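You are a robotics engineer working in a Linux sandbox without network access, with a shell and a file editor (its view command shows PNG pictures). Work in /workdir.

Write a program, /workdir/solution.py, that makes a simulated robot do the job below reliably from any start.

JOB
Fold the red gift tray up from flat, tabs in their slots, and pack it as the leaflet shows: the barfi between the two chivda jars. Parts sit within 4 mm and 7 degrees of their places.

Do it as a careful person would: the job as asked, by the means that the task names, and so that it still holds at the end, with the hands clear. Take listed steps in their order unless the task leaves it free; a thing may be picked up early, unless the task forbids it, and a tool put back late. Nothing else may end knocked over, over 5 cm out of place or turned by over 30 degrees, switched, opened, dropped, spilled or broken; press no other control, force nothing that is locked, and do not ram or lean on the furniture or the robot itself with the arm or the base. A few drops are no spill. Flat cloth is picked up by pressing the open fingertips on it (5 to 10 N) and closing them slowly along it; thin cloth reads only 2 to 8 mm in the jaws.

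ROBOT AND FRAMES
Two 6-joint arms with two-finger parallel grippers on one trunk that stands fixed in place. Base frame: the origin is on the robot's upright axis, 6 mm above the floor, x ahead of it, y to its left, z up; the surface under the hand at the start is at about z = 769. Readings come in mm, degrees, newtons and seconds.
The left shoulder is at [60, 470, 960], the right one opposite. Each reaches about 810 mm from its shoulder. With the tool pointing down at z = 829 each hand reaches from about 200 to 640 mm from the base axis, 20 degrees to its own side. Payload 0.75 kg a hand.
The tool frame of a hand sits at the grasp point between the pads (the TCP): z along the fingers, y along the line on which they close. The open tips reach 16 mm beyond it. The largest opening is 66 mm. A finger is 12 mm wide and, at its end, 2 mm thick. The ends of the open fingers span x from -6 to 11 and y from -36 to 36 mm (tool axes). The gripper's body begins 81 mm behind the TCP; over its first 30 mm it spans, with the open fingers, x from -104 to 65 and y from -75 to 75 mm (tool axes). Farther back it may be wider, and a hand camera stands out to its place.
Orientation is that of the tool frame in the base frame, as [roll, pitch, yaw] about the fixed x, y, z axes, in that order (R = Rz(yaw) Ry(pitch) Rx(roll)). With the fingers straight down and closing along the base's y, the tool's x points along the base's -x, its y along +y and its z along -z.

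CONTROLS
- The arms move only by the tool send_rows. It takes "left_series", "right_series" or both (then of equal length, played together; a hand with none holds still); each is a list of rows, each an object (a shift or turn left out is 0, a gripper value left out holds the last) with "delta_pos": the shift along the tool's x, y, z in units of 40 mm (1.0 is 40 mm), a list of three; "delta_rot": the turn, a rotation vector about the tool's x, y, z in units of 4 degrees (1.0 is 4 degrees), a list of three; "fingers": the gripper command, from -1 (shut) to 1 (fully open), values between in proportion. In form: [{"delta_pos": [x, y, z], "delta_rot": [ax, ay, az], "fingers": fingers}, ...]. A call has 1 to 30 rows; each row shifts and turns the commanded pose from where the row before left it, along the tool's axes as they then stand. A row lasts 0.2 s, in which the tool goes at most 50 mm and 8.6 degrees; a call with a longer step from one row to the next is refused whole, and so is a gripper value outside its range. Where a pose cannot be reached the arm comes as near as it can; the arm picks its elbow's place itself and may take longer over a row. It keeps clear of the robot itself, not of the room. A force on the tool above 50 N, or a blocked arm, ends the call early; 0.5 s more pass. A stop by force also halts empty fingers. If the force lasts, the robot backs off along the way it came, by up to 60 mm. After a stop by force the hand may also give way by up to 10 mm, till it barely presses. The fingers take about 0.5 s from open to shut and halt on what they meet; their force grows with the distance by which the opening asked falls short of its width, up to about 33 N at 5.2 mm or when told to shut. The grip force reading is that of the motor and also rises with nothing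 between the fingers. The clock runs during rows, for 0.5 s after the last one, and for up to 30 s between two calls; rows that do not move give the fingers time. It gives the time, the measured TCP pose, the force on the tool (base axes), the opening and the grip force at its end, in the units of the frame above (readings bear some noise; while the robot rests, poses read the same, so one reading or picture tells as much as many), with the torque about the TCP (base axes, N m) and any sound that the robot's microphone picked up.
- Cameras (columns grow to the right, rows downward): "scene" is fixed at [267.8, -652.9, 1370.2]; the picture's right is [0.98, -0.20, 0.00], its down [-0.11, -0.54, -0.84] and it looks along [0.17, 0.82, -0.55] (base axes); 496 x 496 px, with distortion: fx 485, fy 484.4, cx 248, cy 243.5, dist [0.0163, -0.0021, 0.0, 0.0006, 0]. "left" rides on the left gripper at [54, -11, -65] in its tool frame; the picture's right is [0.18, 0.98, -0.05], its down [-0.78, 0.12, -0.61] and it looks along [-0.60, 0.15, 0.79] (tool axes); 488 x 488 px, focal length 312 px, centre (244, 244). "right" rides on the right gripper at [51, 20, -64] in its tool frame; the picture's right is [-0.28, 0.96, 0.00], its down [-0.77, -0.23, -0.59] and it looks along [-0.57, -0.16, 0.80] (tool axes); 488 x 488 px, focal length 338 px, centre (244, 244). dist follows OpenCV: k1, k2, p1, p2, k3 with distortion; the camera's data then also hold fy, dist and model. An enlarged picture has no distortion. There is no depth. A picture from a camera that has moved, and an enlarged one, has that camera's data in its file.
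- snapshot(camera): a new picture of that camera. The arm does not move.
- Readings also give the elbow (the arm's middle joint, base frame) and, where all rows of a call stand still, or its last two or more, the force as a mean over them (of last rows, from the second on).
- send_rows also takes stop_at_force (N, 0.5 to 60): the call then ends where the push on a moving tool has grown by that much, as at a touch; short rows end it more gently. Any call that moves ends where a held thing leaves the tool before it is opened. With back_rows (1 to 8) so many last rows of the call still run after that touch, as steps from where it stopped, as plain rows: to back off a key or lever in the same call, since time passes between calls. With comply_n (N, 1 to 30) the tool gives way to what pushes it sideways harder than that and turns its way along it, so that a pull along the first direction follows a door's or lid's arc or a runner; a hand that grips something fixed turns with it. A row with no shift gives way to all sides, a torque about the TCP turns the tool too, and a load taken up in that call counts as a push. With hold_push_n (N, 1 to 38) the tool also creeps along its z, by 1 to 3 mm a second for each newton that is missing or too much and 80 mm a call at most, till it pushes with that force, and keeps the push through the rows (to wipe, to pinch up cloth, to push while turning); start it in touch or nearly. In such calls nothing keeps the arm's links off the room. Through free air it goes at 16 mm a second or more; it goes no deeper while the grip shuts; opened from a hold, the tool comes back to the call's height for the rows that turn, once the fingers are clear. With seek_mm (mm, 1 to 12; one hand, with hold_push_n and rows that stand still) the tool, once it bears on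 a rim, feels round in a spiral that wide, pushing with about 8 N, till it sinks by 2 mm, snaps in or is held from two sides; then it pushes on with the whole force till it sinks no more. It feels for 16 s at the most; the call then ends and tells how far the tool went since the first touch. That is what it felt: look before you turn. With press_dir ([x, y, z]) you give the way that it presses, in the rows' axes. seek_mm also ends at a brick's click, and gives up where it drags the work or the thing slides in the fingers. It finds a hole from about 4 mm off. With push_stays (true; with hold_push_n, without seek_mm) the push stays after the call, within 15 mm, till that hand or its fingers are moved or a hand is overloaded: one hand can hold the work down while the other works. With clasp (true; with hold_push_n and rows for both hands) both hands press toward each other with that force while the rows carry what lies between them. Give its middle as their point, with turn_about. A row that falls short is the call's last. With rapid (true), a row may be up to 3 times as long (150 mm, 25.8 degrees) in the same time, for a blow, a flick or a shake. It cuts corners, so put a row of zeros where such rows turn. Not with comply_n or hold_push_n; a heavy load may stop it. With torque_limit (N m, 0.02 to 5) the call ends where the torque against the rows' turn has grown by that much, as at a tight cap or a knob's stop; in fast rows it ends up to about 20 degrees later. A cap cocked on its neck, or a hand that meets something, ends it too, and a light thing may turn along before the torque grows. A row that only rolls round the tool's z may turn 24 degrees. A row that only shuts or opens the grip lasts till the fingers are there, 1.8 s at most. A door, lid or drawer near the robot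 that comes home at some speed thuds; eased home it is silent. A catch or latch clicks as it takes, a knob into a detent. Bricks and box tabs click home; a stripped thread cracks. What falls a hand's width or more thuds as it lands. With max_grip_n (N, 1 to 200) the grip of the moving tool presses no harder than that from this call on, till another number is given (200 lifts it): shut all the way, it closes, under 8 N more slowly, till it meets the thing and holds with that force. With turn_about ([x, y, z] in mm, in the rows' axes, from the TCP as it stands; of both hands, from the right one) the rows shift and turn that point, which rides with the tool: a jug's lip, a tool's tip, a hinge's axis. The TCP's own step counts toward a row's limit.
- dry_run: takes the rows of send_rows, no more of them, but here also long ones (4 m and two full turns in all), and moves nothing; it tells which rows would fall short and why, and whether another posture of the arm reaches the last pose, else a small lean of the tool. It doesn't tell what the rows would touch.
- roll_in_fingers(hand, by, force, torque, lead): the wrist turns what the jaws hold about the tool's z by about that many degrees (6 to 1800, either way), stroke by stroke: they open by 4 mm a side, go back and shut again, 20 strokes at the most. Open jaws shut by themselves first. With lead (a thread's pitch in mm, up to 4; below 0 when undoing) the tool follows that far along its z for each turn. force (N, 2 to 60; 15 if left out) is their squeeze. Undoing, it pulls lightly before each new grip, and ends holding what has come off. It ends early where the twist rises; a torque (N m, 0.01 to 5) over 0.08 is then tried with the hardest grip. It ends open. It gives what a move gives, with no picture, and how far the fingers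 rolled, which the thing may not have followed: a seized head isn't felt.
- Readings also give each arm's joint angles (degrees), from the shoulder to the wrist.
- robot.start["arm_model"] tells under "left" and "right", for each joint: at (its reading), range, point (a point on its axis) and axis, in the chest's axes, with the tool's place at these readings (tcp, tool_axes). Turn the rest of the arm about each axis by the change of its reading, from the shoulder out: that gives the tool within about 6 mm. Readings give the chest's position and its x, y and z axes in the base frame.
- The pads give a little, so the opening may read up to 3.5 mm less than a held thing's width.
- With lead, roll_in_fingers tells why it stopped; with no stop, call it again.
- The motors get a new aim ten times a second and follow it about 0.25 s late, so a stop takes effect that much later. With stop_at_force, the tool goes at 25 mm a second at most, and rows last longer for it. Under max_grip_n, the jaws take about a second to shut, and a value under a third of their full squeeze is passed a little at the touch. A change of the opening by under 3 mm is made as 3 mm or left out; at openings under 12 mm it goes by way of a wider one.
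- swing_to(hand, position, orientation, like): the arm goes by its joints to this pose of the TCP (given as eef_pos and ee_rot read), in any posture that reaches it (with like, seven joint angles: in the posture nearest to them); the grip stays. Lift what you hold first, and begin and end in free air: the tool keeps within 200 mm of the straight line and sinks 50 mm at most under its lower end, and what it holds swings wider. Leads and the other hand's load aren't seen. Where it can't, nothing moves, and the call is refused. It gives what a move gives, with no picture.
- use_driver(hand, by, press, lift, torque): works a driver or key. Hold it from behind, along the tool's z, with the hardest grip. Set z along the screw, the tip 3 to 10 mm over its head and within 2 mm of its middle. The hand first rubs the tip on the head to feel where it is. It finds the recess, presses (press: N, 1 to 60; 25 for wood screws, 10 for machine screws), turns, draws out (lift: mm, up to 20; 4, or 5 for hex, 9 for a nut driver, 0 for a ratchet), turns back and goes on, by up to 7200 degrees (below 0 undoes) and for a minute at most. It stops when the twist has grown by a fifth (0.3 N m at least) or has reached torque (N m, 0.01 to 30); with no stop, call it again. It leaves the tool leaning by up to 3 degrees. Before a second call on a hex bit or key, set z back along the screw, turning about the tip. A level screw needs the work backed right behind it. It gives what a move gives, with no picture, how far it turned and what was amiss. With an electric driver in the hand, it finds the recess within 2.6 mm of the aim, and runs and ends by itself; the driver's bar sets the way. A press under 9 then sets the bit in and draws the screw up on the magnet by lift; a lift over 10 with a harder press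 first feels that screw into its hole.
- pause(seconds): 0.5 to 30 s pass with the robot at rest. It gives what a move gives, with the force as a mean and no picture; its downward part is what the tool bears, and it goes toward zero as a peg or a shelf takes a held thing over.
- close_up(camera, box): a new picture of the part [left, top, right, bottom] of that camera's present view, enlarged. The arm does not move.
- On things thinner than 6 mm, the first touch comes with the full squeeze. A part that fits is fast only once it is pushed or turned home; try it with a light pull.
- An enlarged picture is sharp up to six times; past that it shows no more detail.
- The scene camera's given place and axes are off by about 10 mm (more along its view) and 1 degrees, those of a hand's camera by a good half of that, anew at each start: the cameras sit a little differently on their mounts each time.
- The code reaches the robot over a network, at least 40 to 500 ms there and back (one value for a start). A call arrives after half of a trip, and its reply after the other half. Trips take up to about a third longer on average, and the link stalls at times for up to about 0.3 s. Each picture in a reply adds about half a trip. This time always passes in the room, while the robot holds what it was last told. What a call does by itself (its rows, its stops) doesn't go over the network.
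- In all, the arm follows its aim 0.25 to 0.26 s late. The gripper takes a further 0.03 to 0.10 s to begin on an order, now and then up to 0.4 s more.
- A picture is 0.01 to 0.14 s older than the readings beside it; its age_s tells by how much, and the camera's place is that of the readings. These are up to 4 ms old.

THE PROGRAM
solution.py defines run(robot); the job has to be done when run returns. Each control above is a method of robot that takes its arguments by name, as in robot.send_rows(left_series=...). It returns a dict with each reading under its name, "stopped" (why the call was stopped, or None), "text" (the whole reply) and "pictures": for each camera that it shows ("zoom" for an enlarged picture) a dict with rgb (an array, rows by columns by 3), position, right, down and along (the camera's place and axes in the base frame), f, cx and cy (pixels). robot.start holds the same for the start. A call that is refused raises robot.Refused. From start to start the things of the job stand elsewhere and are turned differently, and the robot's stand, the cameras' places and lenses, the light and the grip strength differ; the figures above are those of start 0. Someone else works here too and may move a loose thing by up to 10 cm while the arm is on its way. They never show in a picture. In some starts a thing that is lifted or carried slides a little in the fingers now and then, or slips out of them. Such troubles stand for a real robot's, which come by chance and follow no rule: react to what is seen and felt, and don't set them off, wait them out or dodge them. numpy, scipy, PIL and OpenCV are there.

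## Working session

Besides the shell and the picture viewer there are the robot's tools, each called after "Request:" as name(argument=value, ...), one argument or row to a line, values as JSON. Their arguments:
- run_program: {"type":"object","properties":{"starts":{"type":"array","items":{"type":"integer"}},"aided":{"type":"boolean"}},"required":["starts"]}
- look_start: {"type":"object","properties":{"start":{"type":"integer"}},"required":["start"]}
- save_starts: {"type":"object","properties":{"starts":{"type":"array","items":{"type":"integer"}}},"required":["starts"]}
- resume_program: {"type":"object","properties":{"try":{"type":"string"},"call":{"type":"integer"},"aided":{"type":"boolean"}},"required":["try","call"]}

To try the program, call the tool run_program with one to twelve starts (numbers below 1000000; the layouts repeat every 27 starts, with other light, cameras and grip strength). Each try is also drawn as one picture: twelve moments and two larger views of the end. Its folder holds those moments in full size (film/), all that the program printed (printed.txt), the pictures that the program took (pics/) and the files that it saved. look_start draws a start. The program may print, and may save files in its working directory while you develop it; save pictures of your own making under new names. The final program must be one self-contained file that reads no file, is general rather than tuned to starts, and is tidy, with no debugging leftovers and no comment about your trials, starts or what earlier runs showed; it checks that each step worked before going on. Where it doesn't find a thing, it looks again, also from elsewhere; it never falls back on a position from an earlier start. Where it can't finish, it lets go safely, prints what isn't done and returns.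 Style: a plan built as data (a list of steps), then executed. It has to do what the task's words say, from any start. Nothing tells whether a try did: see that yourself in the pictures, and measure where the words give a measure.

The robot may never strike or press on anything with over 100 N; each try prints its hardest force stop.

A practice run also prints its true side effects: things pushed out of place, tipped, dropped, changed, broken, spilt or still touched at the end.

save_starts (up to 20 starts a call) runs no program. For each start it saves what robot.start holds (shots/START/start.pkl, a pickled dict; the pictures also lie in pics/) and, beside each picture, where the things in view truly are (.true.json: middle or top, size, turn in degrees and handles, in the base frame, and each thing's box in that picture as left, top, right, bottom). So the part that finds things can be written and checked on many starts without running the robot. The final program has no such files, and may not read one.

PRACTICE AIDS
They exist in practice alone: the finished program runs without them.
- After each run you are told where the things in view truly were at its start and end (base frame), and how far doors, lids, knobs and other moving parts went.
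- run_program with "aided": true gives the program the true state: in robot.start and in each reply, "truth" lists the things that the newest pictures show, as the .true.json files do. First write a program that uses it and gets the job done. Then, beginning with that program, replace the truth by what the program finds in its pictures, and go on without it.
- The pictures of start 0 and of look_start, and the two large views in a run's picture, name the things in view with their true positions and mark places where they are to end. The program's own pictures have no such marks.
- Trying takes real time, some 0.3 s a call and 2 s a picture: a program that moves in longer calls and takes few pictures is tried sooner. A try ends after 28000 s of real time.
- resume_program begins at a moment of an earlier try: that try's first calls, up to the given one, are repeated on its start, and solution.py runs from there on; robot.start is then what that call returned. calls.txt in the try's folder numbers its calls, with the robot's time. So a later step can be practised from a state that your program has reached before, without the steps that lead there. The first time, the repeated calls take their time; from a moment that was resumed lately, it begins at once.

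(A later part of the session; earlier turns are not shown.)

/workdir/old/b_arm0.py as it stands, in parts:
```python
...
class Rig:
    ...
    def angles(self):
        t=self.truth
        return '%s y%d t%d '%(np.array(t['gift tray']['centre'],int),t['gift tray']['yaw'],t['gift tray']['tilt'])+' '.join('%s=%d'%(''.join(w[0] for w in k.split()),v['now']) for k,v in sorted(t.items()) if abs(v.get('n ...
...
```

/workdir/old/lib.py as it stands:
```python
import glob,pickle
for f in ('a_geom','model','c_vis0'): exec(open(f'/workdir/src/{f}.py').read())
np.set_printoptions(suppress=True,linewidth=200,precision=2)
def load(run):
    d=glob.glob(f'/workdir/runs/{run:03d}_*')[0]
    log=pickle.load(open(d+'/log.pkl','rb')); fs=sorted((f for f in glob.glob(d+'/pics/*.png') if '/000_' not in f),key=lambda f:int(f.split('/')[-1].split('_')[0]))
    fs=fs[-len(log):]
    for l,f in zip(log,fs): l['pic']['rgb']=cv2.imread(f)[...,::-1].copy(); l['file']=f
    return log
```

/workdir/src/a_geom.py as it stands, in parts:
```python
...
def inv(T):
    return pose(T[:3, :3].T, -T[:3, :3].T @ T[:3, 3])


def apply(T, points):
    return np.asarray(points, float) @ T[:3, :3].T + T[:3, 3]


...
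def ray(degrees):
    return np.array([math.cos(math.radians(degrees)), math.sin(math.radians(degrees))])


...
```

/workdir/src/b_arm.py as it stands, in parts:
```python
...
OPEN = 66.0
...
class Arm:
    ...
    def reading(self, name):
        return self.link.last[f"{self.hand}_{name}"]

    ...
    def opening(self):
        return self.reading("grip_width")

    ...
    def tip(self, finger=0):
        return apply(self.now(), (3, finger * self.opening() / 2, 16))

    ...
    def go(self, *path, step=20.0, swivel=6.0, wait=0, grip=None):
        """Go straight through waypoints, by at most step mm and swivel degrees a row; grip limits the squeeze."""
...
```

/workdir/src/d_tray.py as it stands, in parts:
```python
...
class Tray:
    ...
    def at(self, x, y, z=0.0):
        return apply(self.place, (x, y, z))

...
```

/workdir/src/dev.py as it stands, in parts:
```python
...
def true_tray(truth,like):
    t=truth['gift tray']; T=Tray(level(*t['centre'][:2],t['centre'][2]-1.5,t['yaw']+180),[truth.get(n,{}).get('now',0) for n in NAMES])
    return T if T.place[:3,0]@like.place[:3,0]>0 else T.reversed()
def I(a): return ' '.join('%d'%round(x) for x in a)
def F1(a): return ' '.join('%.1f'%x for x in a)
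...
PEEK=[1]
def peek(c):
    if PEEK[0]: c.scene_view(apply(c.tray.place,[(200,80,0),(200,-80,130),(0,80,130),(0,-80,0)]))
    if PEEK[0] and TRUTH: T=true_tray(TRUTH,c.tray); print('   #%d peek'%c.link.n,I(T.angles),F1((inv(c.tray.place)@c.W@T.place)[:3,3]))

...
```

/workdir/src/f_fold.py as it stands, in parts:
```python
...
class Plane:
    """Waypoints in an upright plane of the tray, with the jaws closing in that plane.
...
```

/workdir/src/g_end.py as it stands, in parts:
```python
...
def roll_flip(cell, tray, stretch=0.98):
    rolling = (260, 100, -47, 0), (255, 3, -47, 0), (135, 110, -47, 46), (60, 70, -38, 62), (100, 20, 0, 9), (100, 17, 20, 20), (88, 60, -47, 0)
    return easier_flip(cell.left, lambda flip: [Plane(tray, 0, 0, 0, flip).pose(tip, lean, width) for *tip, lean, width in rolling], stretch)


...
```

```bash
cd /workdir && cat src/j_pack.py; ls old; sed -n '/def seat/,/^def roll_end/p' old/g_end_seat.py; cat p.sh res.py ed.py mk.sh v3.py
```

```text
# ---------------------------------------------------------------- packing

HOMES = [Barfi(level(0, 0, CARD, 90)), Jar(level(61.1, 0, CARD, 0)), Jar(level(-61.1, 0, CARD, 0))]  # in the tray's axes
# The edges of the two fingers when shut, in the tool's axes.
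FINGERS = np.array([(3 + x * (6 + 0.22 * d), y * (1 + out * d), 16 - d) for d in range(0, 75, 9) for x in (-1, 0, 1) for y in (-1, 1) for out in (0.08, 0.42)])


def clearance(cell, arm, T, item):
    """How far the hand, open round an item, stays from the other items, the tray and the table."""
    fingers = FINGERS + np.sign(FINGERS[:, 1:2]) * (item.width / 2 + 7) * Y
    body = np.vstack([HAND, (*arm.mount()[:3, 3], 15)])
    points, radii = apply(T, np.vstack([body[:, :3], fingers])), np.r_[body[:, 3], np.zeros(len(fingers))]
    things = [cell.tray] + [other for other in cell.items if other is not item]
    return min((points[:len(body), 2] - body[:, 3]).min() - cell.table - BOARD, *((thing.distance(points) - radii).min() for thing in things))


def grasps(item, most_lean):
    """Poses of the tool in an item's axes, each with how awkward it is, the easiest first."""
    options = [(abs(lean) + 0.3 * max(0, -lean) + 2.5 * abs(tilt) + 1.5 * abs(point[0]),
                at_tip(turn(Z, yaw) @ turn(X, tilt) @ turn(Y, lean) @ facing(-Z, Y), point))
               for point, tilt in item.holds for yaw in item.turns for lean in range(-most_lean, most_lean + 1, 5) if abs(tilt) <= most_lean / 2]
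    return sorted(options, key=lambda option: option[0])


def before_grasp(T, back, aside=0.0):
    return T @ pose(None, (aside + max(0, back - 45) / 3, 0, -back))


def carry_path(cell, item, start, goal):
    """The places through which an item goes to a goal: low over the table if nothing is in its way."""
    things = [cell.tray] + [other for other in cell.items if other is not item]
    for height in (BOARD + 16, HEIGHT + 16):
        path = [raised(P, cell.table + height - P[2, 3]) for t in np.linspace(0, 1, 9) for P in [blend(start, goal, t)]]
        room = [min(thing.distance(apply(P, item.hull)).min() for thing in things) for P in path]
        if min(room) > min(25, room[0] - 1, room[-1] - 1):
            break
    return [start, *path, goal]


def plan_carry(cell, arm, item, goals, options):
    """The best of these grasps with which an arm can take an item to one of the goals, and that goal; None if there is none."""
    best, plan = np.inf, None
    for cost, grasp in options:
        T = item.place @ grasp
        cost += 15 * sum(max(gap(T, failed)) < 25 for failed in cell.failed_grasps)
        if cost >= best or not arm.reaches(before_grasp(T, 90), T, stretch=0.975):
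            continue
        room = clearance(cell, arm, T, item)
        for rank, goal in enumerate(goals * int(room > 7.5)):
            swung = turn(Z, heading(goal[:3, 3] - arm.chain.shoulder) - heading(T[:3, 3] - arm.chain.shoulder)) @ item.place[:3, :3]
            for place in sorted((goal @ level(0, 0, 0, yaw) for yaw in item.turns), key=lambda P: -np.trace(P[:3, :3].T @ swung))[:12]:
                total = cost + rank + gap(item.place, place)[1] / 30 + abs(arm.solve(T)[5]) / 60
                if total < best and arm.reaches(place @ grasp, stretch=0.975):
                    least = min(room, clearance(cell, arm, place @ grasp, item))
                    total += 3 * max(0, 14 - least)
                    if least > 7.5 and total < best and arm.reaches(*[P @ grasp for P in carry_path(cell, item, item.place, place)], stretch=0.975):
                        best, plan = total, (grasp, place)
    return plan


def close_in(cell, arm, item, grasp):
    """Bring a hand near an item in two stages, with a look after each. Gives the item as seen; None if it is not there."""
    if arm.opening() < OPEN - 4:
        arm.grip(OPEN)
    aside = np.clip(apply(inv(grasp), item.hull)[:, 0].max() - 38, 0, 20)  # keeps all of the item in the picture
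    for move, back, allowed in ((arm.swing, 90, 14), (arm.go, 45, 5)):
        move(before_grasp(item.place @ grasp, back, aside))
        seen = [new for new in notice(cell, cell.hand_view(arm)) if type(new) is type(item) and max(gap(new.like(item.place), item.place)) < allowed]
        if not seen:
            print('   lost', item.name)  # DEV
            cell.items = [other for other in cell.items if other is not item]
            cell.failed_grasps.append(item.place @ grasp)
            arm.go(before_grasp(item.place @ grasp, 90))
            return None
        seen[0].place, item = seen[0].like(item.place), seen[0]
    return item


def pick_up(cell, arm, item, grasp):
    """Shut the fingers on an item, and give the grasp that they truly have."""
    T = item.place @ grasp
    arm.go(before_grasp(T, 45), (before_grasp(T, 30), item.width + 14), step=8, grip=item.squeeze)
    arm.trim()
    cell.items.remove(item)
    if arm.lower(T):
        arm.grip(0, wait=7)
        if abs(arm.opening() - item.width) < 7:
            return grasp @ pose(None, (inv(T) @ arm.now())[:3, 3] * (1, 0, 1))
    cell.failed_grasps.append(T)
    raise Trouble(f"the fingers did not get round the {item.name}")


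def set_down(cell, arm, item, grasp, goal):
    """Take the item in a hand to a goal and let it go there; tell whether the goal was free."""
    path = [P @ grasp for P in carry_path(cell, item, arm.aim @ inv(grasp), goal)]
    arm.go(path[1], step=12)
    arm.bias = np.zeros(3)
    arm.go(*path[2:-1], step=30, swivel=8)
    if not arm.lower(raised(path[-1], 12)):
        return False
    if cell.tray.holds(goal[:3, 3]):
        arm.settle(raised(path[-1], 4))
    arm.go(raised(path[-1], -1.5), step=4)
    if arm.opening() < item.width - 9:
        raise Trouble(f"the {item.name} has slipped out")
    cell.items.append(type(item)(goal))
    arm.grip(item.width + 14, wait=3)
    arm.go(before_grasp(arm.aim, 45), step=12)
    arm.rise(50)
    return True


def carry(cell, arm, item, grasp, goal):
    """Take an item to a goal. If it turns out to have been moved, only its new place is noted."""
    cell.make_way(arm)
    item = close_in(cell, arm, item, grasp)
    if item:
        grasp = pick_up(cell, arm, item, grasp)
        if not set_down(cell, arm, item, grasp, goal):
            set_down(cell, arm, item, grasp, item.place)
            raise Trouble(f"something is in the {item.name}'s way")


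def free_spots(cell, tray, items):
    """Places on the bare table from which the left hand can take a thing straight up, the nearest to the right arm first."""
    spots = np.array([(x, y, cell.table) for x in range(270, 560, 15) for y in range(-120, 400, 15)])
    spots = spots[(cell.map.room(spots) > 55) & ~tray.holds(spots) & np.all([thing.distance(spots) > 68 for thing in (tray, *items)], axis=0)]
    spots = [p for p in spots if cell.left.stretch(at_tip(facing(-Z, Y), p + 120 * Z)) < 0.955]
    return sorted(spots, key=lambda p: np.linalg.norm(p - cell.right.chain.shoulder))


def suits_packing(cell, tray, stretch):
    def poses(flip):
        return [raised(tray.place @ home.place @ at_tip(facing(-Z, flip * Y), 30 * Z), up) for up in (0, 90)]

    for home in HOMES:
        if not easier_flip(cell.left, poses, stretch - 0.02):
            return False
    near = [p for p in free_spots(cell, tray, ()) if np.linalg.norm((p - cell.right.chain.shoulder)[:2]) < 720 * stretch]
    return len(near) > 3


def set_aside(cell, arm, item):
    """Put an item on a free spot of the table, and tell whether that could be tried."""
    spots = free_spots(cell, cell.tray, cell.items)[:16:3]
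    goals = [level(*p, heading(p - arm.chain.shoulder) + yaw) for p in spots for yaw in ((0,) if type(item) is Jar else (0, 45, -45))]
    plan = plan_carry(cell, arm, item, goals, grasps(item, 55))
    if plan:
        carry(cell, arm, item, *plan)
    return bool(plan)


def put_home(cell, item, home):
    plan = plan_carry(cell, cell.left, item, [cell.tray.place @ home.place], grasps(item, 15))
    if plan:
        carry(cell, cell.left, item, *plan)
        inspect(cell)
    return bool(plan)


def inspect(cell):
    """See the finished tray and what is in it in one picture: from straight above, and from aside if something is missing."""
    expected = sum(cell.tray.holds(item.place[:3, 3]) for item in cell.items)
    cell.make_way(cell.left)
    for slant in (0, 15, -15):
        view = view_along(cell, 0, 310, slant)
        look(cell, view)
        cell.tray = centred(view, cell.tray)
        if sum(cell.tray.holds(item.place[:3, 3]) for item in notice(cell, view)) >= expected:
            return
    raise Trouble("not all that was put into the tray is seen in it")


def search(cell, found):
    """Look for the sweets, from one place after another, until found() holds."""
    cell.park_both()
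    for x, y in ((470, -190), (400, 100), (450, 380)):
        if not found():
            notice(cell, cell.scene_view([(x + dx, y + dy, cell.table + 30) for dx in (-200, 200) for dy in (-170, 170)]))
    for x, y in ((430, -170), (560, -170), (400, 30), (430, -330), (400, 200), (400, 380)):
        arm = cell.right if y < 100 else cell.left
        if not found():
            cell.make_way(arm)
            if overlook(arm, np.array([x, y, cell.table + 40]), 340):
                notice(cell, cell.hand_view(arm))
    if not found():
        raise Trouble("not all of the sweets were found")


def offset(cell, item, home):
    """By how many millimetres and degrees an item is off a place in the tray."""
    place = cell.tray.place @ home.place
    distance, angle = gap(item.like(place), place)
    return distance, angle * (type(item) is Barfi)


def is_home(cell, home, within=2.5):
    return any(type(item) is type(home) and np.all(np.less(offset(cell, item, home), (within, 1.7 * within))) for item in cell.items)


def pack(cell, home):
    """Make one move toward having an item at this place in the tray."""
    def candidates():
        return [item for item in cell.items if type(item) is type(home)
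                and not any(other is not home and type(other) is type(item) and offset(cell, item, other)[0] < 30 for other in HOMES)]

    if not candidates():
        return search(cell, candidates)
    item = min(candidates(), key=lambda item: offset(cell, item, home)[0] + 1000 * ~cell.tray.holds(item.place[:3, 3]))
    if put_home(cell, item, home):
        return
    in_the_way = sorted((other for other in cell.items if gap(other.place, item.place)[0] < 130), key=lambda other: gap(other.place, item.place)[0])
    if not any(set_aside(cell, arm, other) for other in in_the_way for arm in (cell.right, cell.left)):
        raise Trouble(f"the {item.name} is out of reach")
b_arm0.py
b_arm1.py
c_vis0.py
exp
g_end_seat.py
geo.py
lib.py
mkcmd.py
rect.py
src_074
t1.py
t2.py
t3.py
t4.py
t5.py
def seat_stroke(tray, flip, side):
    """The waypoints in which one fingertip keeps the inner wall tucked in, while the other climbs on top and presses it home."""
    def tips(inner, outer, lean=12.0, push=(4, 0, 0)):
        inner = np.multiply((100 - 0.45 * lean, *inner), (1, side, 1))
        across = np.multiply(outer, (1, side, 1)) - inner
        width, down = np.linalg.norm(across), turn(Y, -lean) @ -Z
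        R = facing(down - (down @ across) * across / width ** 2, flip * across)
        return tray.place @ at_tip(R, inner, -flip, width), width, tray.place[:3, :3] @ push

    climb = [tips((0, 24), (148, 0, 24), 0), tips((2, 29), (141, 38, 40), 6), tips((6, 35), (122, 50, 68), 10),
             tips((10, 35), (115, 53, 78)), tips((12, 35), (103, 56, 78))]
    presses = (102, 8, 8), (100, 12, 17), (98, 15, 22), (97, 17, 30), (96, 19, 18), (95, 21, 24), (95, 21, 38), (94, 24, 22), (94, 24, 36)
    return climb, [tips((12, 26), (x, 57, 67), push=(push, 0, -press)) for x, push, press in presses]


def roll_way(cell, tray, stretch=0.98):
    """The way round in which the left hand can close the end, and the side to which it then turns; None if there is none."""
    def poses(flip):
        at = Plane(tray, 0, 0, 0, flip)
        rolling = (260, 100, -47, 0), (255, 3, -47, 0), (135, 110, -47, 46), (60, 70, -38, 62), (100, 22, 0, 9)
        return [at.pose(tip, lean, width) for *tip, lean, width in rolling] + [w[0] for w in seat_stroke(tray, flip, side)[0][1::3]]

    for side in (-1, 1):
        flip = easier_flip(cell.left, poses, stretch)
        if flip:
            return flip, side
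    return None


def roll_end(cell):
# p.sh RUN START [grep-v pattern]
sed 's/  */ /g' /workdir/runs/$(printf %03d $1)_start$2/printed.txt | grep -v "${3:-zzzz}" | grep -v '^ *$' | cut -c1-175
"""res.py RUN START N EXP : build solution.py that resumes at picture call N"""
from lib import *
import base64,zlib,json
run,st,n=map(int,sys.argv[1:4]); l=entry(run,st,n); d=glob.glob(f'runs/{run:03d}_start{st}')[0]
sp=pickle.load(open(d+'/scene.pkl','rb')) if os.path.exists(d+'/scene.pkl') else pickle.load(open(f'shots/{st}/start.pkl','rb'))['pictures']['scene']
sp=dict(sp,rgb=sp['rgb']*0); m=pickle.load(open(d+'/map.pkl','rb'))
blob=base64.b85encode(zlib.compress(pickle.dumps((l['state'],l['last'],l['truth'],n,sp,{k:m[k] for k in('edges','looks','blank')})))).decode()
os.system('sh mk.sh '+sys.argv[4]); open('solution.py','a').write('\nRESUME=%r\n'%blob); print(d.split('/')[-1],n,len(blob))
def sub(f,a,b):
    f='/workdir/src/'+f+'.py'; s=open(f).read(); assert s.count(a)==1,(f,s.count(a),a); open(f,'w').write(s.replace(a,b))
def between(f,a,b,new):
    """replace from a up to (not including) b; b=None: to the end"""
    f='/workdir/src/'+f+'.py'; s=open(f).read(); i=s.index(a); j=s.index(b,i+1) if b else len(s); open(f,'w').write(s[:i]+new+s[j:])
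cd /workdir; cat src/[a-z]_*.py src/dev.py exp/$1.py > solution.py
"""v3.py run start n n ... : raw pictures (fK = film frame K)"""
from lib import *
r,s=map(int,sys.argv[1:3]); L={l['n']:l for l in load(r,s)}; F=sorted(glob.glob(f'runs/{r:03d}_start{s}/film/*'))
ns=sys.argv[3:] or [str(n) for n in L]
ims=[cv2.resize(cv2.imread(F[int(n[1:])] if n[0]=='f' else L[int(n)]['file']),(488,488)) for n in ns]
sheet(ims,min(len(ims),3 if len(ims)<7 else 4 if len(ims)<13 else 5),400 if len(ims)<7 else 320 if len(ims)<13 else 270); print(ns)
for n in ns:
    if n[0]!='f' and 'gift tray' in L[int(n)]['truth']: l=L[int(n)]; t=true_tray(l['truth'],cell_of(l).tray); print(n,I(t.angles),t.place[:3,3])
```

```bash
cd /workdir && grep -n STOPPED runs/078_start3/printed.txt | head; sh p.sh 78 3 'glance\|^>' | sed -n '/chewed/,$p' | grep -v 'tuck_in tips' | head -90
```

```text
chewed 6
 #230 peek 83 83 90 90 -7 -4 90 58 122 0 0 0 -0.7 -1.0 0.0
VARIANT 24 295 17
 #231 l 0 tips 101.3 -0.3 19.1 / 109.5 -0.4 19.2 err 0.1 -0.3 2.2 F -8 5 23 w 8.2 31.8
 #232 peek 83 83 90 90 -7 -4 90 60 120 0 0 0 -0.7 -1.0 0.0
 #233 l 8 tips 101.1 -0.5 17.9 / 110.4 -0.5 19.2 err 0.1 -0.5 0.9 F -6 5 20 w 9.4 32.7
 #234 peek 83 83 90 90 -7 -4 90 62 118 0 0 0 -0.7 -1.0 0.0
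 #235 l 14 tips 101.1 -0.6 16.6 / 114.8 -0.5 19.8 err -0.0 -0.5 -0.5 F -6 3 16 w 14.0 33.1
 #236 peek 83 83 90 90 -7 -4 90 64 116 0 0 0 -0.7 -1.0 0.0
 #237 l 20 tips 101.1 -0.5 14.3 / 119.2 -0.2 20.6 err 0.1 -0.4 -2.9 F -4 4 13 w 19.1 32.9
 #238 peek 84 84 90 90 -7 -4 90 65 115 0 0 0 -0.7 -1.0 0.0
 #239 l 28 tips 101.2 -0.3 11.6 / 124.2 0.2 23.1 err 0.4 -0.2 -5.7 F -1 5 11 w 25.7 32.4
 #240 peek 84 84 90 90 -7 -4 90 66 114 0 0 0 -0.7 -1.0 1.0
 #242 peek 84 84 90 90 -7 -4 90 60 116 3 0 0 -0.7 -1.0 6.0
chewed 2
 #247 peek 83 83 90 90 -7 -4 90 58 121 0 0 0 -0.7 -2.0 0.0
VARIANT 38 285 17
 #248 l 0 tips 100.8 3.0 15.1 / 109.0 2.9 15.1 err -0.5 2.9 -1.9 F -9 6 26 w 8.2 30.0
 #249 peek 83 83 90 90 -7 -4 90 61 119 0 0 0 -0.7 -2.0 0.0
 #250 l 8 tips 100.6 2.7 14.0 / 110.3 2.8 15.4 err -0.2 2.6 -3.0 F -5 8 25 w 9.8 33.2
 #251 peek 83 83 90 90 -7 -4 90 64 116 0 0 0 -0.7 -2.0 0.0
 #252 l 14 tips 100.8 2.9 12.4 / 115.2 3.0 15.9 err -0.0 2.8 -4.6 F -3 8 23 w 14.8 33.1
 #253 peek 84 84 90 90 -7 -4 90 66 114 0 0 0 -0.7 -2.0 0.0
 #254 l 20 tips 100.5 3.0 10.2 / 119.4 3.2 16.6 err -0.0 2.9 -6.9 F -2 6 21 w 19.9 33.0
 #255 peek 84 84 90 90 -7 -4 90 67 113 0 0 0 -0.7 -2.0 0.0
 #256 l 28 tips 100.6 3.2 6.3 / 125.1 3.6 18.3 err 0.7 3.0 -10.8 F 1 5 18 w 27.3 32.7
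 #257 peek 84 84 90 90 -7 -4 90 69 111 0 0 0 -0.7 -2.0 0.0
 #259 peek 84 84 90 90 -7 -4 90 62 114 3 0 0 -1.7 -2.1 6.0
chewed 2
 #264 peek 83 83 90 90 -7 -4 90 59 119 0 0 0 -0.7 -2.0 0.0
VARIANT 40 305 17
 #265 l 0 tips 102.4 4.2 16.0 / 110.6 4.0 16.2 err 0.9 4.0 -0.9 F -23 7 23 w 8.2 33.1
 #266 peek 83 83 90 90 -7 -4 90 62 118 0 0 0 -0.7 -2.0 0.0
 #267 l 8 tips 102.4 4.0 14.8 / 112.4 3.9 16.4 err 1.5 3.9 -2.1 F -18 8 21 w 10.1 32.9
 #268 peek 84 84 90 90 -7 -4 90 66 114 0 0 0 -0.7 -2.0 0.0
 #269 l 14 tips 102.5 3.9 13.6 / 117.2 3.9 17.3 err 1.6 3.8 -3.4 F -17 11 21 w 15.2 32.6
 #270 peek 84 84 90 90 -7 -4 90 69 111 0 0 0 -0.7 -2.0 0.0
 #271 l 20 tips 102.3 4.1 11.4 / 121.4 4.3 18.3 err 1.6 4.0 -5.6 F -16 10 18 w 20.3 33.8
 #272 peek 84 84 90 90 -7 -4 90 71 109 0 0 0 -0.7 -2.0 0.0
 #273 l 28 tips 102.3 4.1 10.3 / 126.2 4.4 22.5 err 1.8 3.9 -6.8 F -13 9 18 w 26.9 32.6
 #274 peek 84 84 90 90 -7 -4 90 75 106 0 0 0 -0.7 -2.0 0.0
 #276 peek 84 84 90 90 -7 -4 90 68 110 3 0 0 0.3 -2.0 6.0
chewed 2
 #281 peek 83 83 90 90 -7 -4 90 62 117 0 0 0 0.3 -3.0 0.0
VARIANT 38 285 30
 #284 l 0 tips 103.7 11.5 19.1 / 111.9 11.4 19.3 err 2.2 11.0 -10.9 F -15 -4 11 w 8.2 32.9
 #285 peek 83 83 90 90 -7 -4 90 62 118 0 0 0 2.2 2.1 0.0
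 #286 l 8 tips 103.6 11.1 18.2 / 113.3 11.2 19.6 err 2.6 10.6 -11.9 F -6 5 13 w 9.8 32.4
 #287 peek 84 84 90 90 -7 -4 90 65 115 0 0 0 2.2 2.1 0.0
 #288 l 14 tips 103.5 11.2 16.6 / 117.5 11.5 20.1 err 3.1 10.7 -13.4 F -4 7 10 w 14.4 32.9
 #289 peek 84 84 90 90 -7 -4 90 68 112 0 0 0 2.2 2.1 0.0
 #290 l 22 tips 103.2 11.3 13.8 / 122.9 11.7 21.5 err 3.8 10.7 -15.9 F -1 9 11 w 21.1 32.9
 #291 peek 84 84 90 90 -7 -4 90 69 111 0 0 0 2.2 2.1 0.0
 #292 l 34 tips 103.0 10.9 11.3 / 129.1 11.5 27.7 err 5.0 10.3 -17.5 F 4 8 13 w 30.8 32.8
 #293 peek 84 84 90 90 -7 -4 90 72 108 0 0 0 1.2 2.0 1.0
 #295 peek 84 84 90 90 -7 -4 90 66 111 1 0 0 1.2 2.0 2.0
chewed 2
 #300 peek 83 83 90 90 -7 -4 90 62 117 0 0 0 0.2 0.0 0.0
VARIANT 38 280 17
 #301 l 0 tips 102.6 3.7 15.1 / 110.8 3.6 15.2 err 1.2 3.5 -1.9 F -4 6 26 w 8.2 24.1
 #302 peek 84 83 90 90 -7 -4 90 64 116 0 0 0 0.2 0.0 0.0
 #303 l -6 tips 101.8 3.4 15.2 / 110.7 3.2 14.4 err 0.7 3.3 -1.7 F -11 -7 17 w 9.0 25.8
 #304 peek 84 84 90 90 -7 -4 90 64 116 0 0 0 0.2 0.0 0.0
 #305 l -12 tips 98.3 3.1 15.5 / 110.9 2.8 13.1 err -3.2 3.0 -1.2 F -15 -6 18 w 12.9 32.9
 #306 peek 84 84 90 90 -7 -4 90 63 114 0 0 0 0.2 0.0 0.0
 #307 l -20 tips 91.6 3.3 16.8 / 110.8 2.6 10.2 err -9.5 2.9 0.1 F -18 -3 29 w 20.3 32.7
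 #308 peek 84 84 90 90 -7 -4 89 63 106 0 0 0 1.2 0.0 0.0
 #310 peek 84 84 90 90 -7 -4 89 61 106 0 0 0 1.2 0.0 0.0
 #311 l roll_end tips 85.0 0.1 75.2 / 85.0 0.1 75.2 err -2.9 0.1 5.1 F -1 4 13 w 0.0 23.0
 #312 peek 81 78 80 82 -7 -4 53 38 74 0 0 0 1.2 0.0 0.0
 #313 l roll_end tips 78.3 -0.4 71.0 / 78.3 -0.4 71.0 err -9.7 -0.4 9.1 F -10 5 43 w 0.0 23.1
 #314 peek 80 79 84 91 -7 -4 59 23 90 0 0 0 1.2 0.0 0.0
 #315 l roll_end tips 85.9 -0.2 130.6 / 147.3 -0.1 107.8 err -2.3 -0.2 0.4 F 1 0 -6 w 65.5 0.0
#319 t537 look at 384 220 88 | 81 78 80 79 -8 -5 41 35 72 0 0 1 | ex 99 2 45 12 79 6 || err 0.9 1.2 -0.0 -0.2 | 80 78 74 73 -7 -4 38 37 69 0 0 0
 #326 l roll_end tips 121.4 0.4 96.7 / 171.8 0.4 54.8 err -0.8 0.4 0.1 F 0 -3 3 w 65.5 0.0
 #327 l roll_end tips 122.5 0.7 76.1 / 172.7 0.8 34.0 err 0.2 0.8 -0.7 F -1 1 4 w 65.5 0.1
 #328 l roll_end tips 87.7 -1.1 73.3 / 134.0 -0.9 51.7 err 1.5 -0.9 -0.2 F 2 1 -5 w 51.1 0.3
 #329 peek 77 76 87 92 -7 -4 64 38 69 0 0 0 -0.9 -0.2 0.0
 #330 l roll_end tips 61.1 -2.5 62.1 / 110.9 -2.8 28.3 err -0.2 -2.6 5.6 F 0 1 17 w 60.1 9.6
 #331 peek 81 82 116 122 -7 -4 85 29 77 0 0 0 -0.9 -0.2 0.0
chewed 8
 #348 peek 84 84 90 90 -7 -4 90 59 121 0 0 0 -1.9 -1.3 0.0
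VARIANT 24 295 17
 #349 l 0 tips 99.7 1.4 17.3 / 107.9 1.3 17.4 err -1.6 1.3 0.3 F -9 9 22 w 8.2 33.1
 #350 peek 84 84 90 90 -7 -4 90 61 118 0 0 0 -1.9 -1.3 0.0
 #351 l 8 tips 99.9 1.2 16.1 / 109.6 1.2 17.5 err -1.0 1.1 -0.9 F -7 10 20 w 9.8 33.4
 #352 peek 84 84 90 90 -7 -4 90 64 116 0 0 0 -1.9 -1.3 0.0
 #353 l 14 tips 100.0 1.0 14.5 / 114.0 1.1 17.9 err -1.0 1.0 -2.6 F -6 8 15 w 14.4 32.9
 #354 peek 84 84 90 90 -7 -4 90 67 113 0 0 0 -1.9 -1.3 0.0
 #355 l 20 tips 99.8 1.1 12.5 / 118.6 1.2 19.1 err -0.9 1.0 -4.5 F -5 7 12 w 19.9 33.1
```

```bash
cd /workdir && ls runs/074_start* runs/070_start5 | head -30; grep -l "seat_stroke" runs/*/solution.py 2>/dev/null | tr '\n' ' '; ls -d runs/0[67]* | tr '\n' ' '; sed -n '/^def roll_end/,$p' old/g_end_seat.py; ls -la old/g_end_seat.py; ls -ld --time-style=+%H:%M runs/0[67]* | awk '{print $6,$7}' | tr '\n' ' '
```

```text
runs/070_start5:
calls.txt
film
film.png
log.pkl
map.pkl
pics
printed.txt
scene.pkl
solution.py

runs/074_start5:
calls.txt
film
film.png
log.pkl
map.pkl
pics
printed.txt
scene.pkl
solution.py
runs/050_start2/solution.py runs/051_start2/solution.py runs/052_start2/solution.py runs/053_start2/solution.py runs/054_start2/solution.py runs/055_start2/solution.py runs/056_start2/solution.py runs/057_start0/solution.py runs/057_start16/solution.py runs/057_start5/solution.py runs/057_start9/solution.py runs/058_start9/solution.py runs/059_start9/solution.py runs/060_start9/solution.py runs/061_start9/solution.py runs/062_start9/solution.py runs/063_start9/solution.py runs/064_start9/solution.py runs/065_start16/solution.py runs/066_start12/solution.py runs/066_start19/solution.py runs/066_start22/solution.py runs/066_start25/solution.py runs/066_start7/solution.py runs/066_start8/solution.py runs/067_start0/solution.py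 runs/067_start16/solution.py runs/067_start5/solution.py runs/067_start9/solution.py runs/068_start5/solution.py runs/069_start5/solution.py runs/070_start5/solution.py runs/071_start5/solution.py runs/072_start5/solution.py runs/073_start5/solution.py runs/060_start9 runs/061_start9 runs/062_start9 runs/063_start9 runs/064_start9 runs/065_start16 runs/066_start12 runs/066_start19 runs/066_start22 runs/066_start25 runs/066_start7 runs/066_start8 runs/067_start0 runs/067_start16 runs/067_start5 runs/067_start9 runs/068_start5 runs/069_start5 runs/070_start5 runs/071_start5 runs/072_start5 runs/073_start5 runs/074_start5 runs/075_start5 runs/076_start1 runs/076_start3 runs/076_start4 runs/076_start6 runs/077_start6 runs/078_start3 runs/078_start6 def roll_end(cell):
    arm, way = cell.left, roll_way(cell, cell.tray)
    if way is None:
        raise Trouble("the end flap is out of reach")
    at = Plane(cell.tray, 0, 0, 0, way[0])
    under, lift, curl = roll_stroke(at)
    arm.swing(under[0][0])
    arm.go(under[1], step=12, grip=200)
    arm.trim()
    arm.go(*under[2:], step=4)
    arm.go(*lift)
    peek(cell)
    arm.go(*curl, step=5, swivel=3)
    peek(cell)
    clicks = cell.link.clicks
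    for _ in range(10):  # each squeeze draws the ears a little further down
        arm.go(on_wedge(at, min(arm.opening() + 4, OPEN - 4)), wait=2)
        arm.go(on_wedge(at, arm.opening(), OPEN), step=2, wait=8)
        peek(cell)
        if arm.opening() < 13:
            break
    peek(cell)
    if not 6 < arm.opening() < 22:
        raise Trouble("the end wall did not double over")
    climb, presses = seat_stroke(cell.tray, *way)
    arm.go(*climb, step=6, swivel=5)
    peek(cell)
    for press in presses:
        if cell.link.clicks < clicks + 2:
            arm.go(press, swivel=2, wait=2)
            peek(cell)
    arm.go(climb[-1][0])
    arm.go(pose(None, cell.tray.place[:3, :3] @ (-10, 0, 4)) @ arm.aim)
    arm.rise(70)
    before = cell.tray
    cell.tray = before.bent(dict.fromkeys(ENDS[1] + [EARS[1, 1], EARS[1, -1]], 90) | dict.fromkeys(WALLS.values(), 87))
    survey(cell, before)
-rw-r--r-- 1 agent agent 7397 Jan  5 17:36 old/g_end_seat.py
16:46 runs/060_start9 16:48 runs/061_start9 16:50 runs/062_start9 16:52 runs/063_start9 16:54 runs/064_start9 16:58 runs/065_start16 17:00 runs/066_start12 17:00 runs/066_start19 17:00 runs/066_start22 17:00 runs/066_start25 17:00 runs/066_start7 17:00 runs/066_start8 17:09 runs/067_start0 17:09 runs/067_start16 17:13 runs/067_start5 17:09 runs/067_start9 17:25 runs/068_start5 17:28 runs/069_start5 17:31 runs/070_start5 17:33 runs/071_start5 17:34 runs/072_start5 17:36 runs/073_start5 17:50 runs/074_start5 18:13 runs/075_start5 18:31 runs/076_start1 18:16 runs/076_start3 18:33 runs/076_start4 18:38 runs/076_start6 18:53 runs/077_start6 19:09 runs/078_start3 19:04 runs/078_start6 
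```

```bash
cd /workdir && for r in "68 5" "69 5" "71 5"; do echo == $r; sh p.sh $r 'glance\|^>' | grep 'peek\|HEARD\|STOPPED\|Trouble\|FAIL' | awk '{ if ($2=="peek") printf "%s:%s/%s/%s ", $1,$9,$10,$11; else print $0}' | cut -c1-1500; echo; done; sh p.sh 68 5 | grep -B14 -A6 -m1 HEARD
```

```text
== 68 5
#267:63/9/32 #269:90/14/98 #272:87/4/132 #275:90/32/132 #278:90/52/124 #279:90/53/124 #281:90/53/122 #283:90/53/123 #285:90/70/107 #287:90/70/106 #289:90/71/106 #291:90/70/107 #293:90/70/107 #295:90/70/106 

== 69 5
#267:58/14/37 #269:90/17/96 #272:90/17/138 #275:90/47/127 #278:90/55/123 #279:90/57/122 #281:90/52/123 #283:90/53/122 #285:90/70/109 #287:90/70/109 #289:90/70/109 #291:90/69/109 #293:90/69/109 #295:90/69/110  HEARD click, click
#297:90/95/86 

== 71 5
#280:90/64/116 #282:90/64/116 #284:90/64/116 #286:90/64/116 #288:90/65/115 
```

```bash
cd /workdir && sh p.sh 69 5 | sed -n '/#279/,/#299/p'; sh p.sh 68 5 | sed -n '/#279/,/#299/p'; for r in "67 0" "67 16" "67 5" "67 9" "65 16" "64 9"; do echo == $r; sh p.sh $r 'glance\|^>' | grep 'peek\|HEARD\|STOPPED\|Trouble\|FAIL' | awk '{ if ($2=="peek") printf "%s:%s/%s/%s ", $1,$9,$10,$11; else print $0}' | cut -c1-700; echo; done; python3 v3.py 69 5 279 283 285 293 297
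```

```text
 #279 peek 88 88 90 90 90 90 90 57 122 90 94 86 2.1 2.2 0.0
 #280 l roll_end tips 97.4 0.7 35.8 / 106.2 -43.0 78.2 err 2.9 0.7 0.6 F -9 -4 -4 w 61.6 0.2
 #281 peek 88 88 90 90 90 90 90 52 123 90 94 86 5.1 1.5 1.0
 #282 l roll_end tips 98.5 5.1 37.3 / 107.3 -44.2 69.0 err 4.4 4.6 2.2 F -8 2 5 w 59.2 1.2
 #283 peek 88 88 90 90 90 90 90 53 122 90 94 86 5.1 1.5 0.0
 #284 l roll_end tips 98.9 5.6 35.5 / 106.7 -44.6 67.5 err 5.2 4.5 0.6 F -9 3 22 w 60.0 3.5
 #285 peek 88 88 90 90 90 90 90 70 109 90 94 86 5.1 1.5 0.0
 #286 l roll_end tips 99.4 6.2 35.2 / 106.6 -44.7 67.3 err 6.1 4.6 0.4 F -13 1 27 w 60.6 4.2
 #287 peek 88 88 90 90 90 90 90 70 109 90 94 86 5.1 1.5 0.0
 #288 l roll_end tips 99.5 6.0 35.2 / 106.9 -44.8 67.4 err 6.3 4.4 0.4 F -11 0 36 w 60.6 4.7
 #289 peek 88 88 90 90 90 90 90 70 109 90 94 86 5.1 1.5 0.0
 #290 l roll_end tips 99.5 6.7 35.5 / 106.7 -44.4 67.6 err 6.7 4.9 0.8 F -12 2 14 w 60.8 5.2
 #291 peek 88 88 90 90 90 90 90 69 109 90 94 86 5.1 1.5 0.0
 #292 l roll_end tips 99.9 6.5 35.5 / 106.8 -44.6 67.7 err 7.4 4.6 0.9 F -16 2 29 w 60.8 5.1
 #293 peek 88 88 90 90 90 90 90 69 109 90 94 86 5.1 1.5 0.0
 #294 l roll_end tips 100.0 6.4 35.4 / 106.9 -44.8 67.6 err 7.5 4.4 0.8 F -13 2 40 w 60.8 4.8
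 #295 peek 88 88 90 90 90 90 90 69 110 90 94 86 5.1 1.5 0.0
 HEARD click, click
 #296 l roll_end tips 100.3 8.2 32.3 / 105.6 -44.1 64.4 err 7.8 5.6 -2.2 F -19 0 14 w 61.6 6.4
 #297 peek 88 88 90 90 90 90 90 95 86 90 94 86 5.1 1.5 0.0
 #298 l roll_end tips 94.4 -0.6 36.4 / 102.2 -42.4 77.1 err -0.5 0.5 0.3 F 6 3 4 w 58.8 0.1
 #299 l roll_end tips 84.8 -0.9 40.5 / 92.5 -42.7 81.1 err -0.1 0.2 0.3 F 8 2 2 w 58.8 0.1
 #279 peek 88 88 90 90 90 90 90 53 124 90 94 86 0.9 1.4 0.0
 #280 l roll_end tips 97.5 0.8 36.5 / 106.2 -42.2 78.7 err 2.9 1.2 1.1 F -9 -3 -4 w 60.8 0.3
 #281 peek 88 88 90 90 90 90 90 53 122 90 94 86 5.8 0.4 2.0
 #282 l roll_end tips 98.8 5.1 37.6 / 107.3 -43.4 69.0 err 4.6 5.1 2.3 F -7 3 6 w 58.4 1.5
 #283 peek 88 88 90 90 90 90 90 53 123 90 94 86 6.0 1.3 0.0
 #284 l roll_end tips 99.0 6.2 35.7 / 107.2 -43.6 67.4 err 5.3 5.3 0.7 F -8 4 26 w 59.6 4.2
 #285 peek 88 88 90 90 90 90 90 70 107 90 94 86 6.0 1.3 0.0
 #286 l roll_end tips 98.7 8.2 34.2 / 107.1 -44.1 67.2 err 5.3 5.9 -0.1 F -10 3 38 w 62.4 8.1
 #287 peek 88 88 90 90 90 90 90 70 106 90 94 86 6.0 1.3 0.0
 #288 l roll_end tips 98.6 9.2 33.5 / 107.2 -44.3 67.1 err 5.3 6.3 -0.5 F -10 0 43 w 63.8 10.5
 #289 peek 88 88 90 90 90 90 90 71 106 90 94 86 6.0 1.3 0.0
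 #290 l roll_end tips 99.0 7.0 35.0 / 107.0 -43.9 67.3 err 5.4 5.5 0.3 F -5 5 19 w 60.8 3.7
 #291 peek 88 88 90 90 90 90 90 70 107 90 94 86 6.0 1.3 0.0
 #292 l roll_end tips 98.9 8.7 33.9 / 107.1 -44.3 67.3 err 5.6 6.0 -0.2 F -8 3 39 w 63.2 9.1
 #293 peek 88 88 90 90 90 90 90 70 107 90 94 86 6.0 1.3 0.0
 #294 l roll_end tips 98.7 9.8 33.3 / 107.3 -44.2 67.0 err 5.6 6.6 -0.6 F -9 0 48 w 64.2 11.1
 #295 peek 88 88 90 90 90 90 90 70 106 90 94 86 6.0 1.3 0.0
 #296 l roll_end tips 92.0 0.9 36.1 / 100.0 -41.1 77.0 err -2.7 1.9 0.1 F 5 3 4 w 59.2 0.1
 #297 l roll_end tips 84.1 -0.3 40.7 / 91.9 -42.0 81.7 err -0.7 0.9 0.7 F 7 3 4 w 59.0 0.1
 #298 l rise tips 84.1 0.9 111.2 / 91.7 -41.1 152.2 err -0.8 1.9 1.2 F 1 0 -5 w 59.2 0.0
#300 t643 look l at 409 194 102 | 92 89 90 90 88 90 66 90 90 79 90 90 | ex 0.90 || err 11.9 0.0 -1.0 0.1 | 88 88 86 86 90 90 51 40 77 90 94 86
 #301 r let_up tips -157.5 -24.1 163.3 / -157.6 25.9 163.5 err 1.2 1.4 0.9 F 7 -14 -4 w 50.0 0.1
#304 t650 look l at 406 193 102 | 92 87 90 90 88 90 67 90 90 78 90 90 | ex 0.81 || err 12.9 1.5 0.0 -0.2 | 88 88 86 86 90 90 50 40 77 90 94 86
== 67 0
 HEARD click, click
FAIL Trouble('the tray is not as expected') [('trial', 1317), ('end', 1307), ('slide', 1207), ('approach', 825), ('look', 1261), ('look', 809)]

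== 67 16
 STOPPED stopped in row 23 (left hand): the held thing left the tool; the commanded pose is now the measured one
 HEARD click, click
FAIL Trouble('the tray is not as expected') [('trial', 1317), ('end', 1307), ('slide', 1207), ('approach', 825), ('look', 1261), ('look', 809)]

== 67 5
 STOPPED stopped in row 6 (left hand): the held thing left the tool; the commanded pose is now the measured one
 HEARD click, click

== 67 9
 STOPPED stopped in row 16 (left hand): the held thing left the tool; the commanded pose is now the measured one
 HEARD click, click
FAIL Trouble('the tray is not as expected') [('trial', 1317), ('end', 1307), ('slide', 1207), ('approach', 825), ('look', 1261), ('look', 809)]

== 65 16
 STOPPED stopped in row 3 (left hand): the force on the tool passed its limit at 50 N (the readings are from after the stop); the commanded pose is now the measured one
FAIL Trouble('the left hand was stopped: stopped in row 3 (left hand): the force on the tool passed its limit at 50 N (the readings are from after the stop); the commanded pos

== 64 9
#190:60/10/33 #192:92/17/83 #195:90/13/106 #198:90/22/111 #201:90/32/115 #204:90/49/123 #207:90/57/122 #208:90/58/122 #210:90/59/120 #212:90/60/119 #214:90/73/107  HEARD click, click
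#216:90/94/87 #218:90/95/85 

['279', '283', '285', '293', '297']
279 88 88 90 90 90 90 90 57 122 90 94 86 [410.  179.  738.5]
283 88 88 90 90 90 90 90 53 122 90 94 86 [410.  182.  738.5]
285 88 88 90 90 90 90 90 70 109 90 94 86 [410.  182.  738.5]
293 88 88 90 90 90 90 90 69 109 90 94 86 [410.  182.  738.5]
297 88 88 90 90 90 90 90 95 86 90 94 86 [410.  182.  738.5]
```

View /workdir/pics/m1.png

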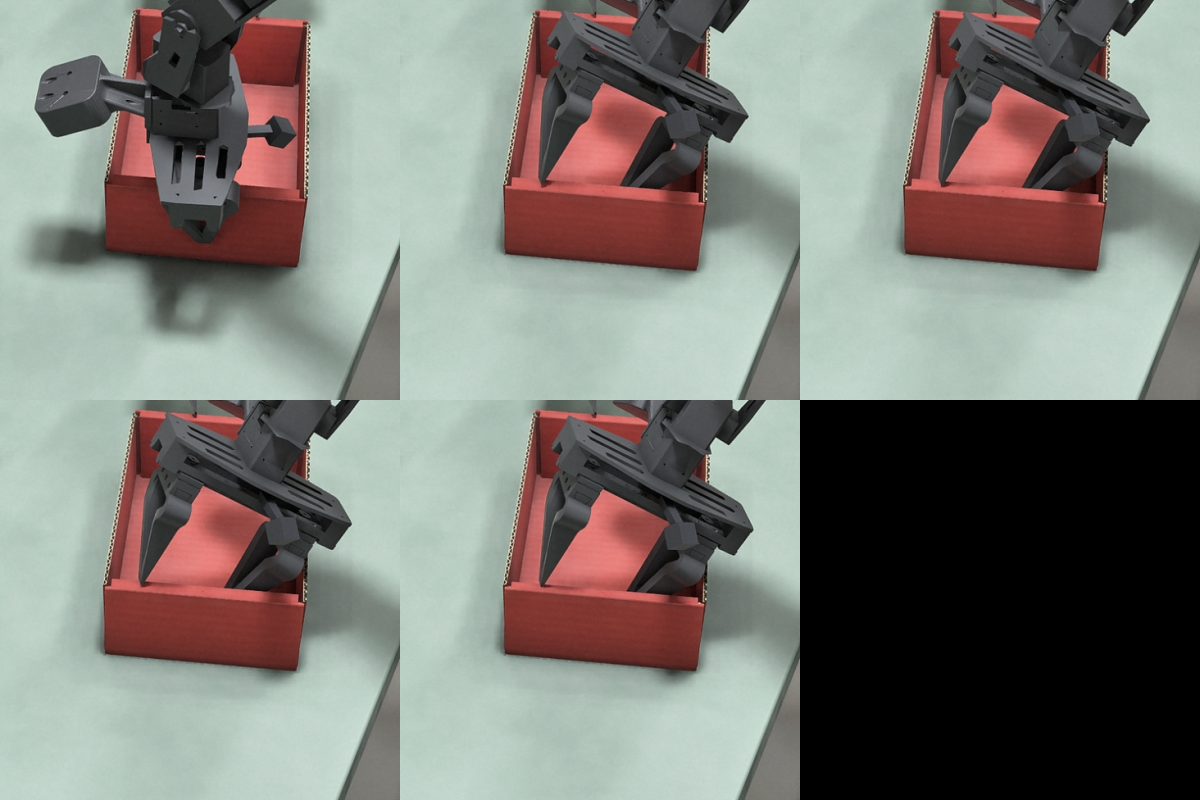

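```bash
cd /workdir && cat > exp/e10.py <<'EOF'
def brief(c,tag):
    import io
    with contextlib.redirect_stdout(io.StringIO()): peek(c)
    T=true_tray(TRUTH,c.tray); a=c.left; W=inv(c.tray.place)
    print(tag,'|',I(T.angles[6:9]),'| tips',F1(apply(W,a.tip(-1))),'/',F1(apply(W,a.tip(1))),'F',I(W[:3,:3]@a.reading('force')),'w',a.opening(),a.reading('finger_force'),'tray',I((inv(c.tray.place)@c.W@T.place)[:3,3]))
def trial(c):
    VERB[0]=0; PEEK[0]=1; WATCH[:]=[]
    arm=c.left; at=Plane(c.tray,0,0,0,roll_flip(c,c.tray))
    for rep in range(2):
        w=lambda lean,press,toward,z=17:at((101, z), lean, max(8.5, 9.5 + (67-z) * ray(abs(lean) - 8)[1]), press, OPEN, toward=toward)
        arm.go(w(0,30,360),wait=2); brief(c,'push')
        for lean in (0,8,14,20,28,35):
            arm.go(w(lean,42,322),swivel=2,wait=1); brief(c,str(lean))
            if c.link.clicks: return
        arm.go(w(0,8,360),swivel=4,wait=2); brief(c,'back')
        arm.go(at((101,19),0,14,6,toward=360),wait=3); brief(c,'open')
EOF
python3 res.py 78 3 230 e10
```

```text
078_start3 230 57572
```

Request:
resume_program(
  try="078_start3",
  call=230,
  aided=true,
)

```text
start 3: the program ran to its end; ended at 456 s after 32 calls; force stops 0; side effects: gift right side is still touched; gift left side is still touched; gift left inner is still touched; picture: runs/079_start3/film.png
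truly, at the start (base frame, mm): gift tray middle [374.0, 204.0, 729.0], turned -81.0 degrees; barfi pack middle [502.0, -153.0, 754.0], turned -178.0 degrees; chivda jar middle [320.0, -140.0, 764.0], turned 36.0 degrees; chivda jar middle [393.0, -166.0, 764.0], turned -110.0 degrees; gift tray right outer wall middle [397.0, 66.0, 729.0], turned to 0.0 degrees (shut 90.0, open 0.0); gift tray back wall middle [474.0, 220.0, 729.0], turned to 0.0 degrees (shut 90.0, open 0.0); gift tray front wall middle [275.0, 187.0, 729.0], turned to 0.0 degrees (shut 90.0, open 0.0); gift tray right back ear middle [494.0, 86.0, 729.0], turned to 0.0 degrees (shut 90.0, open 0.0); gift tray right wall top middle [403.0, 31.0, 729.0], turned to 0.0 degrees (shut 90.0, open 0.0); gift tray right front ear middle [299.0, 53.0, 729.0], turned to 0.0 degrees (shut 90.0, open 0.0); snack board middle [395.0, -151.0, 733.0], turned -95.0 degrees; gift tray right inner wall middle [408.0, -3.0, 729.0], turned to 0.0 degrees (shut 90.0, open 0.0); gift tray left outer wall middle [352.0, 342.0, 729.0], turned to 0.0 degrees (shut 90.0, open 0.0); gift tray left back ear middle [450.0, 354.0, 729.0], turned to 0.0 degrees (shut 90.0, open 0.0); gift tray left front ear middle [254.0, 322.0, 729.0], turned to 0.0 degrees (shut 90.0, open 0.0); gift tray left wall top middle [346.0, 376.0, 729.0], turned to 0.0 degrees (shut 90.0, open 0.0)
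truly, at the end (base frame, mm): gift tray middle [395.0, 236.0, 729.0], turned -92.0 degrees; barfi pack middle [502.0, -153.0, 754.0], turned -178.0 degrees; chivda jar middle [320.0, -140.0, 764.0], turned 36.0 degrees; gift tray left inner wall middle [399.0, 337.0, 762.0], turned to 100.3 degrees (shut 90.0, open 0.0); gift tray left outer wall middle [399.0, 344.0, 761.0], turned to 90.4 degrees (shut 90.0, open 0.0); gift tray right outer wall middle [390.0, 96.0, 729.0], turned to -0.0 degrees (shut 90.0, open 0.0); gift tray left wall top middle [399.0, 340.0, 793.0], turned to 80.1 degrees (shut 90.0, open 0.0); gift tray right wall top middle [389.0, 61.0, 729.0], turned to 0.9 degrees (shut 90.0, open 0.0); gift tray left back ear middle [440.0, 339.0, 763.0], turned to 90.0 degrees (shut 90.0, open 0.0); gift tray left front ear middle [358.0, 342.0, 763.0], turned to 90.0 degrees (shut 90.0, open 0.0); gift tray right inner wall middle [387.0, 27.0, 730.0], turned to 0.1 degrees (shut 90.0, open 0.0); gift tray right front ear middle [314.0, 103.0, 759.0], turned to -7.4 degrees (shut 90.0, open 0.0); gift tray right back ear middle [464.0, 97.0, 759.0], turned to -4.0 degrees (shut 90.0, open 0.0); gift tray back wall middle [467.0, 233.0, 761.0], turned to 84.3 degrees (shut 90.0, open 0.0); gift tray front wall middle [323.0, 239.0, 761.0], turned to 84.3 degrees (shut 90.0, open 0.0); snack board middle [395.0, -151.0, 733.0], turned -95.0 degrees
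truly, parts that move: gift tray right outer wall turns from 90 (shut) to 0 (open) degrees: 0 at the start, 0 to 0.6 on the way, -0 at the end; gift tray back wall turns from 90 (shut) to 0 (open) degrees: 0 at the start, 0 to 144 on the way, 84.3 at the end; gift tray front wall turns from 90 (shut) to 0 (open) degrees: 0 at the start, -0.1 to 145.5 on the way, 84.3 at the end; gift tray right back ear turns from 90 (shut) to 0 (open) degrees: 0 at the start, -19.7 to 0 on the way, -4 at the end; gift tray right wall top turns from 90 (shut) to 0 (open) degrees: 0 at the start, 0 to 0.9 on the way, 0.9 at the end; gift tray right front ear turns from 90 (shut) to 0 (open) degrees: 0 at the start, -23.1 to 6.6 on the way, -7.4 at the end; gift tray right inner wall turns from 90 (shut) to 0 (open) degrees: 0 at the start, 0 to 0.1 on the way, 0.1 at the end; gift tray left outer wall turns from 90 (shut) to 0 (open) degrees: 0 at the start, -0.1 to 94.1 on the way, 90.4 at the end
```

```bash
cd /workdir && sh p.sh 79 3
```

```text
push | 90 59 120 | tips 116.6 -2.8 19.5 / 124.8 -3.0 19.8 F -21 7 11 w 8.2 32.4 tray 14 -3 0
0 | 90 60 120 | tips 116.9 -2.9 19.0 / 125.1 -3.1 19.3 F -29 -2 25 w 8.2 32.2 tray 14 -3 0
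8 | 90 63 117 | tips 116.8 -3.1 18.0 / 127.5 -3.1 19.9 F -21 9 24 w 10.9 32.9 tray 14 -2 0
14 | 90 66 114 | tips 116.7 -3.0 16.7 / 132.1 -2.9 21.1 F -20 9 18 w 16.0 33.2 tray 14 -2 0
20 | 90 68 112 | tips 116.5 -3.2 15.2 / 135.8 -3.1 22.7 F -19 8 18 w 20.7 33.0 tray 14 -2 0
28 | 90 70 110 | tips 116.6 -3.3 15.0 / 139.8 -3.1 27.8 F -19 9 18 w 26.5 33.1 tray 14 -2 0
35 | 90 72 108 | tips 116.7 -3.1 14.9 / 142.1 -2.7 33.0 F -16 10 21 w 31.2 33.0 tray 14 -2 0
back | 90 60 119 | tips 115.8 -3.4 20.0 / 124.0 -3.4 20.2 F -2 -5 3 w 8.2 27.9 tray 14 -2 0
open | 90 60 116 | tips 112.3 -1.9 19.9 / 126.7 -1.9 20.2 F -3 -5 -3 w 14.4 1.0 tray 14 -2 0
push | 90 62 118 | tips 117.7 -1.9 19.2 / 125.9 -2.0 19.5 F -23 5 11 w 8.2 32.7 tray 15 -2 0
0 | 90 62 117 | tips 118.1 -2.0 18.8 / 126.3 -2.1 19.1 F -28 1 27 w 8.2 33.2 tray 15 -2 0
8 | 90 68 112 | tips 117.8 -2.0 17.4 / 129.0 -2.0 19.4 F -21 10 25 w 11.3 32.9 tray 15 -2 0
14 | 90 71 109 | tips 117.6 -1.8 16.1 / 133.0 -1.8 20.5 F -21 8 19 w 16.0 33.4 tray 15 -2 0
20 | 90 75 106 | tips 117.8 -2.1 14.7 / 137.4 -2.0 22.6 F -19 9 18 w 21.1 32.7 tray 15 -2 0
28 | 90 78 102 | tips 117.7 -2.1 14.2 / 141.2 -1.7 27.3 F -17 10 18 w 26.9 32.3 tray 15 -2 0
 HEARD click, click
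35 | 90 80 100 | tips 117.6 -1.9 14.1 / 143.4 -1.4 32.4 F -15 10 20 w 31.6 33.3 tray 15 -2 0
```

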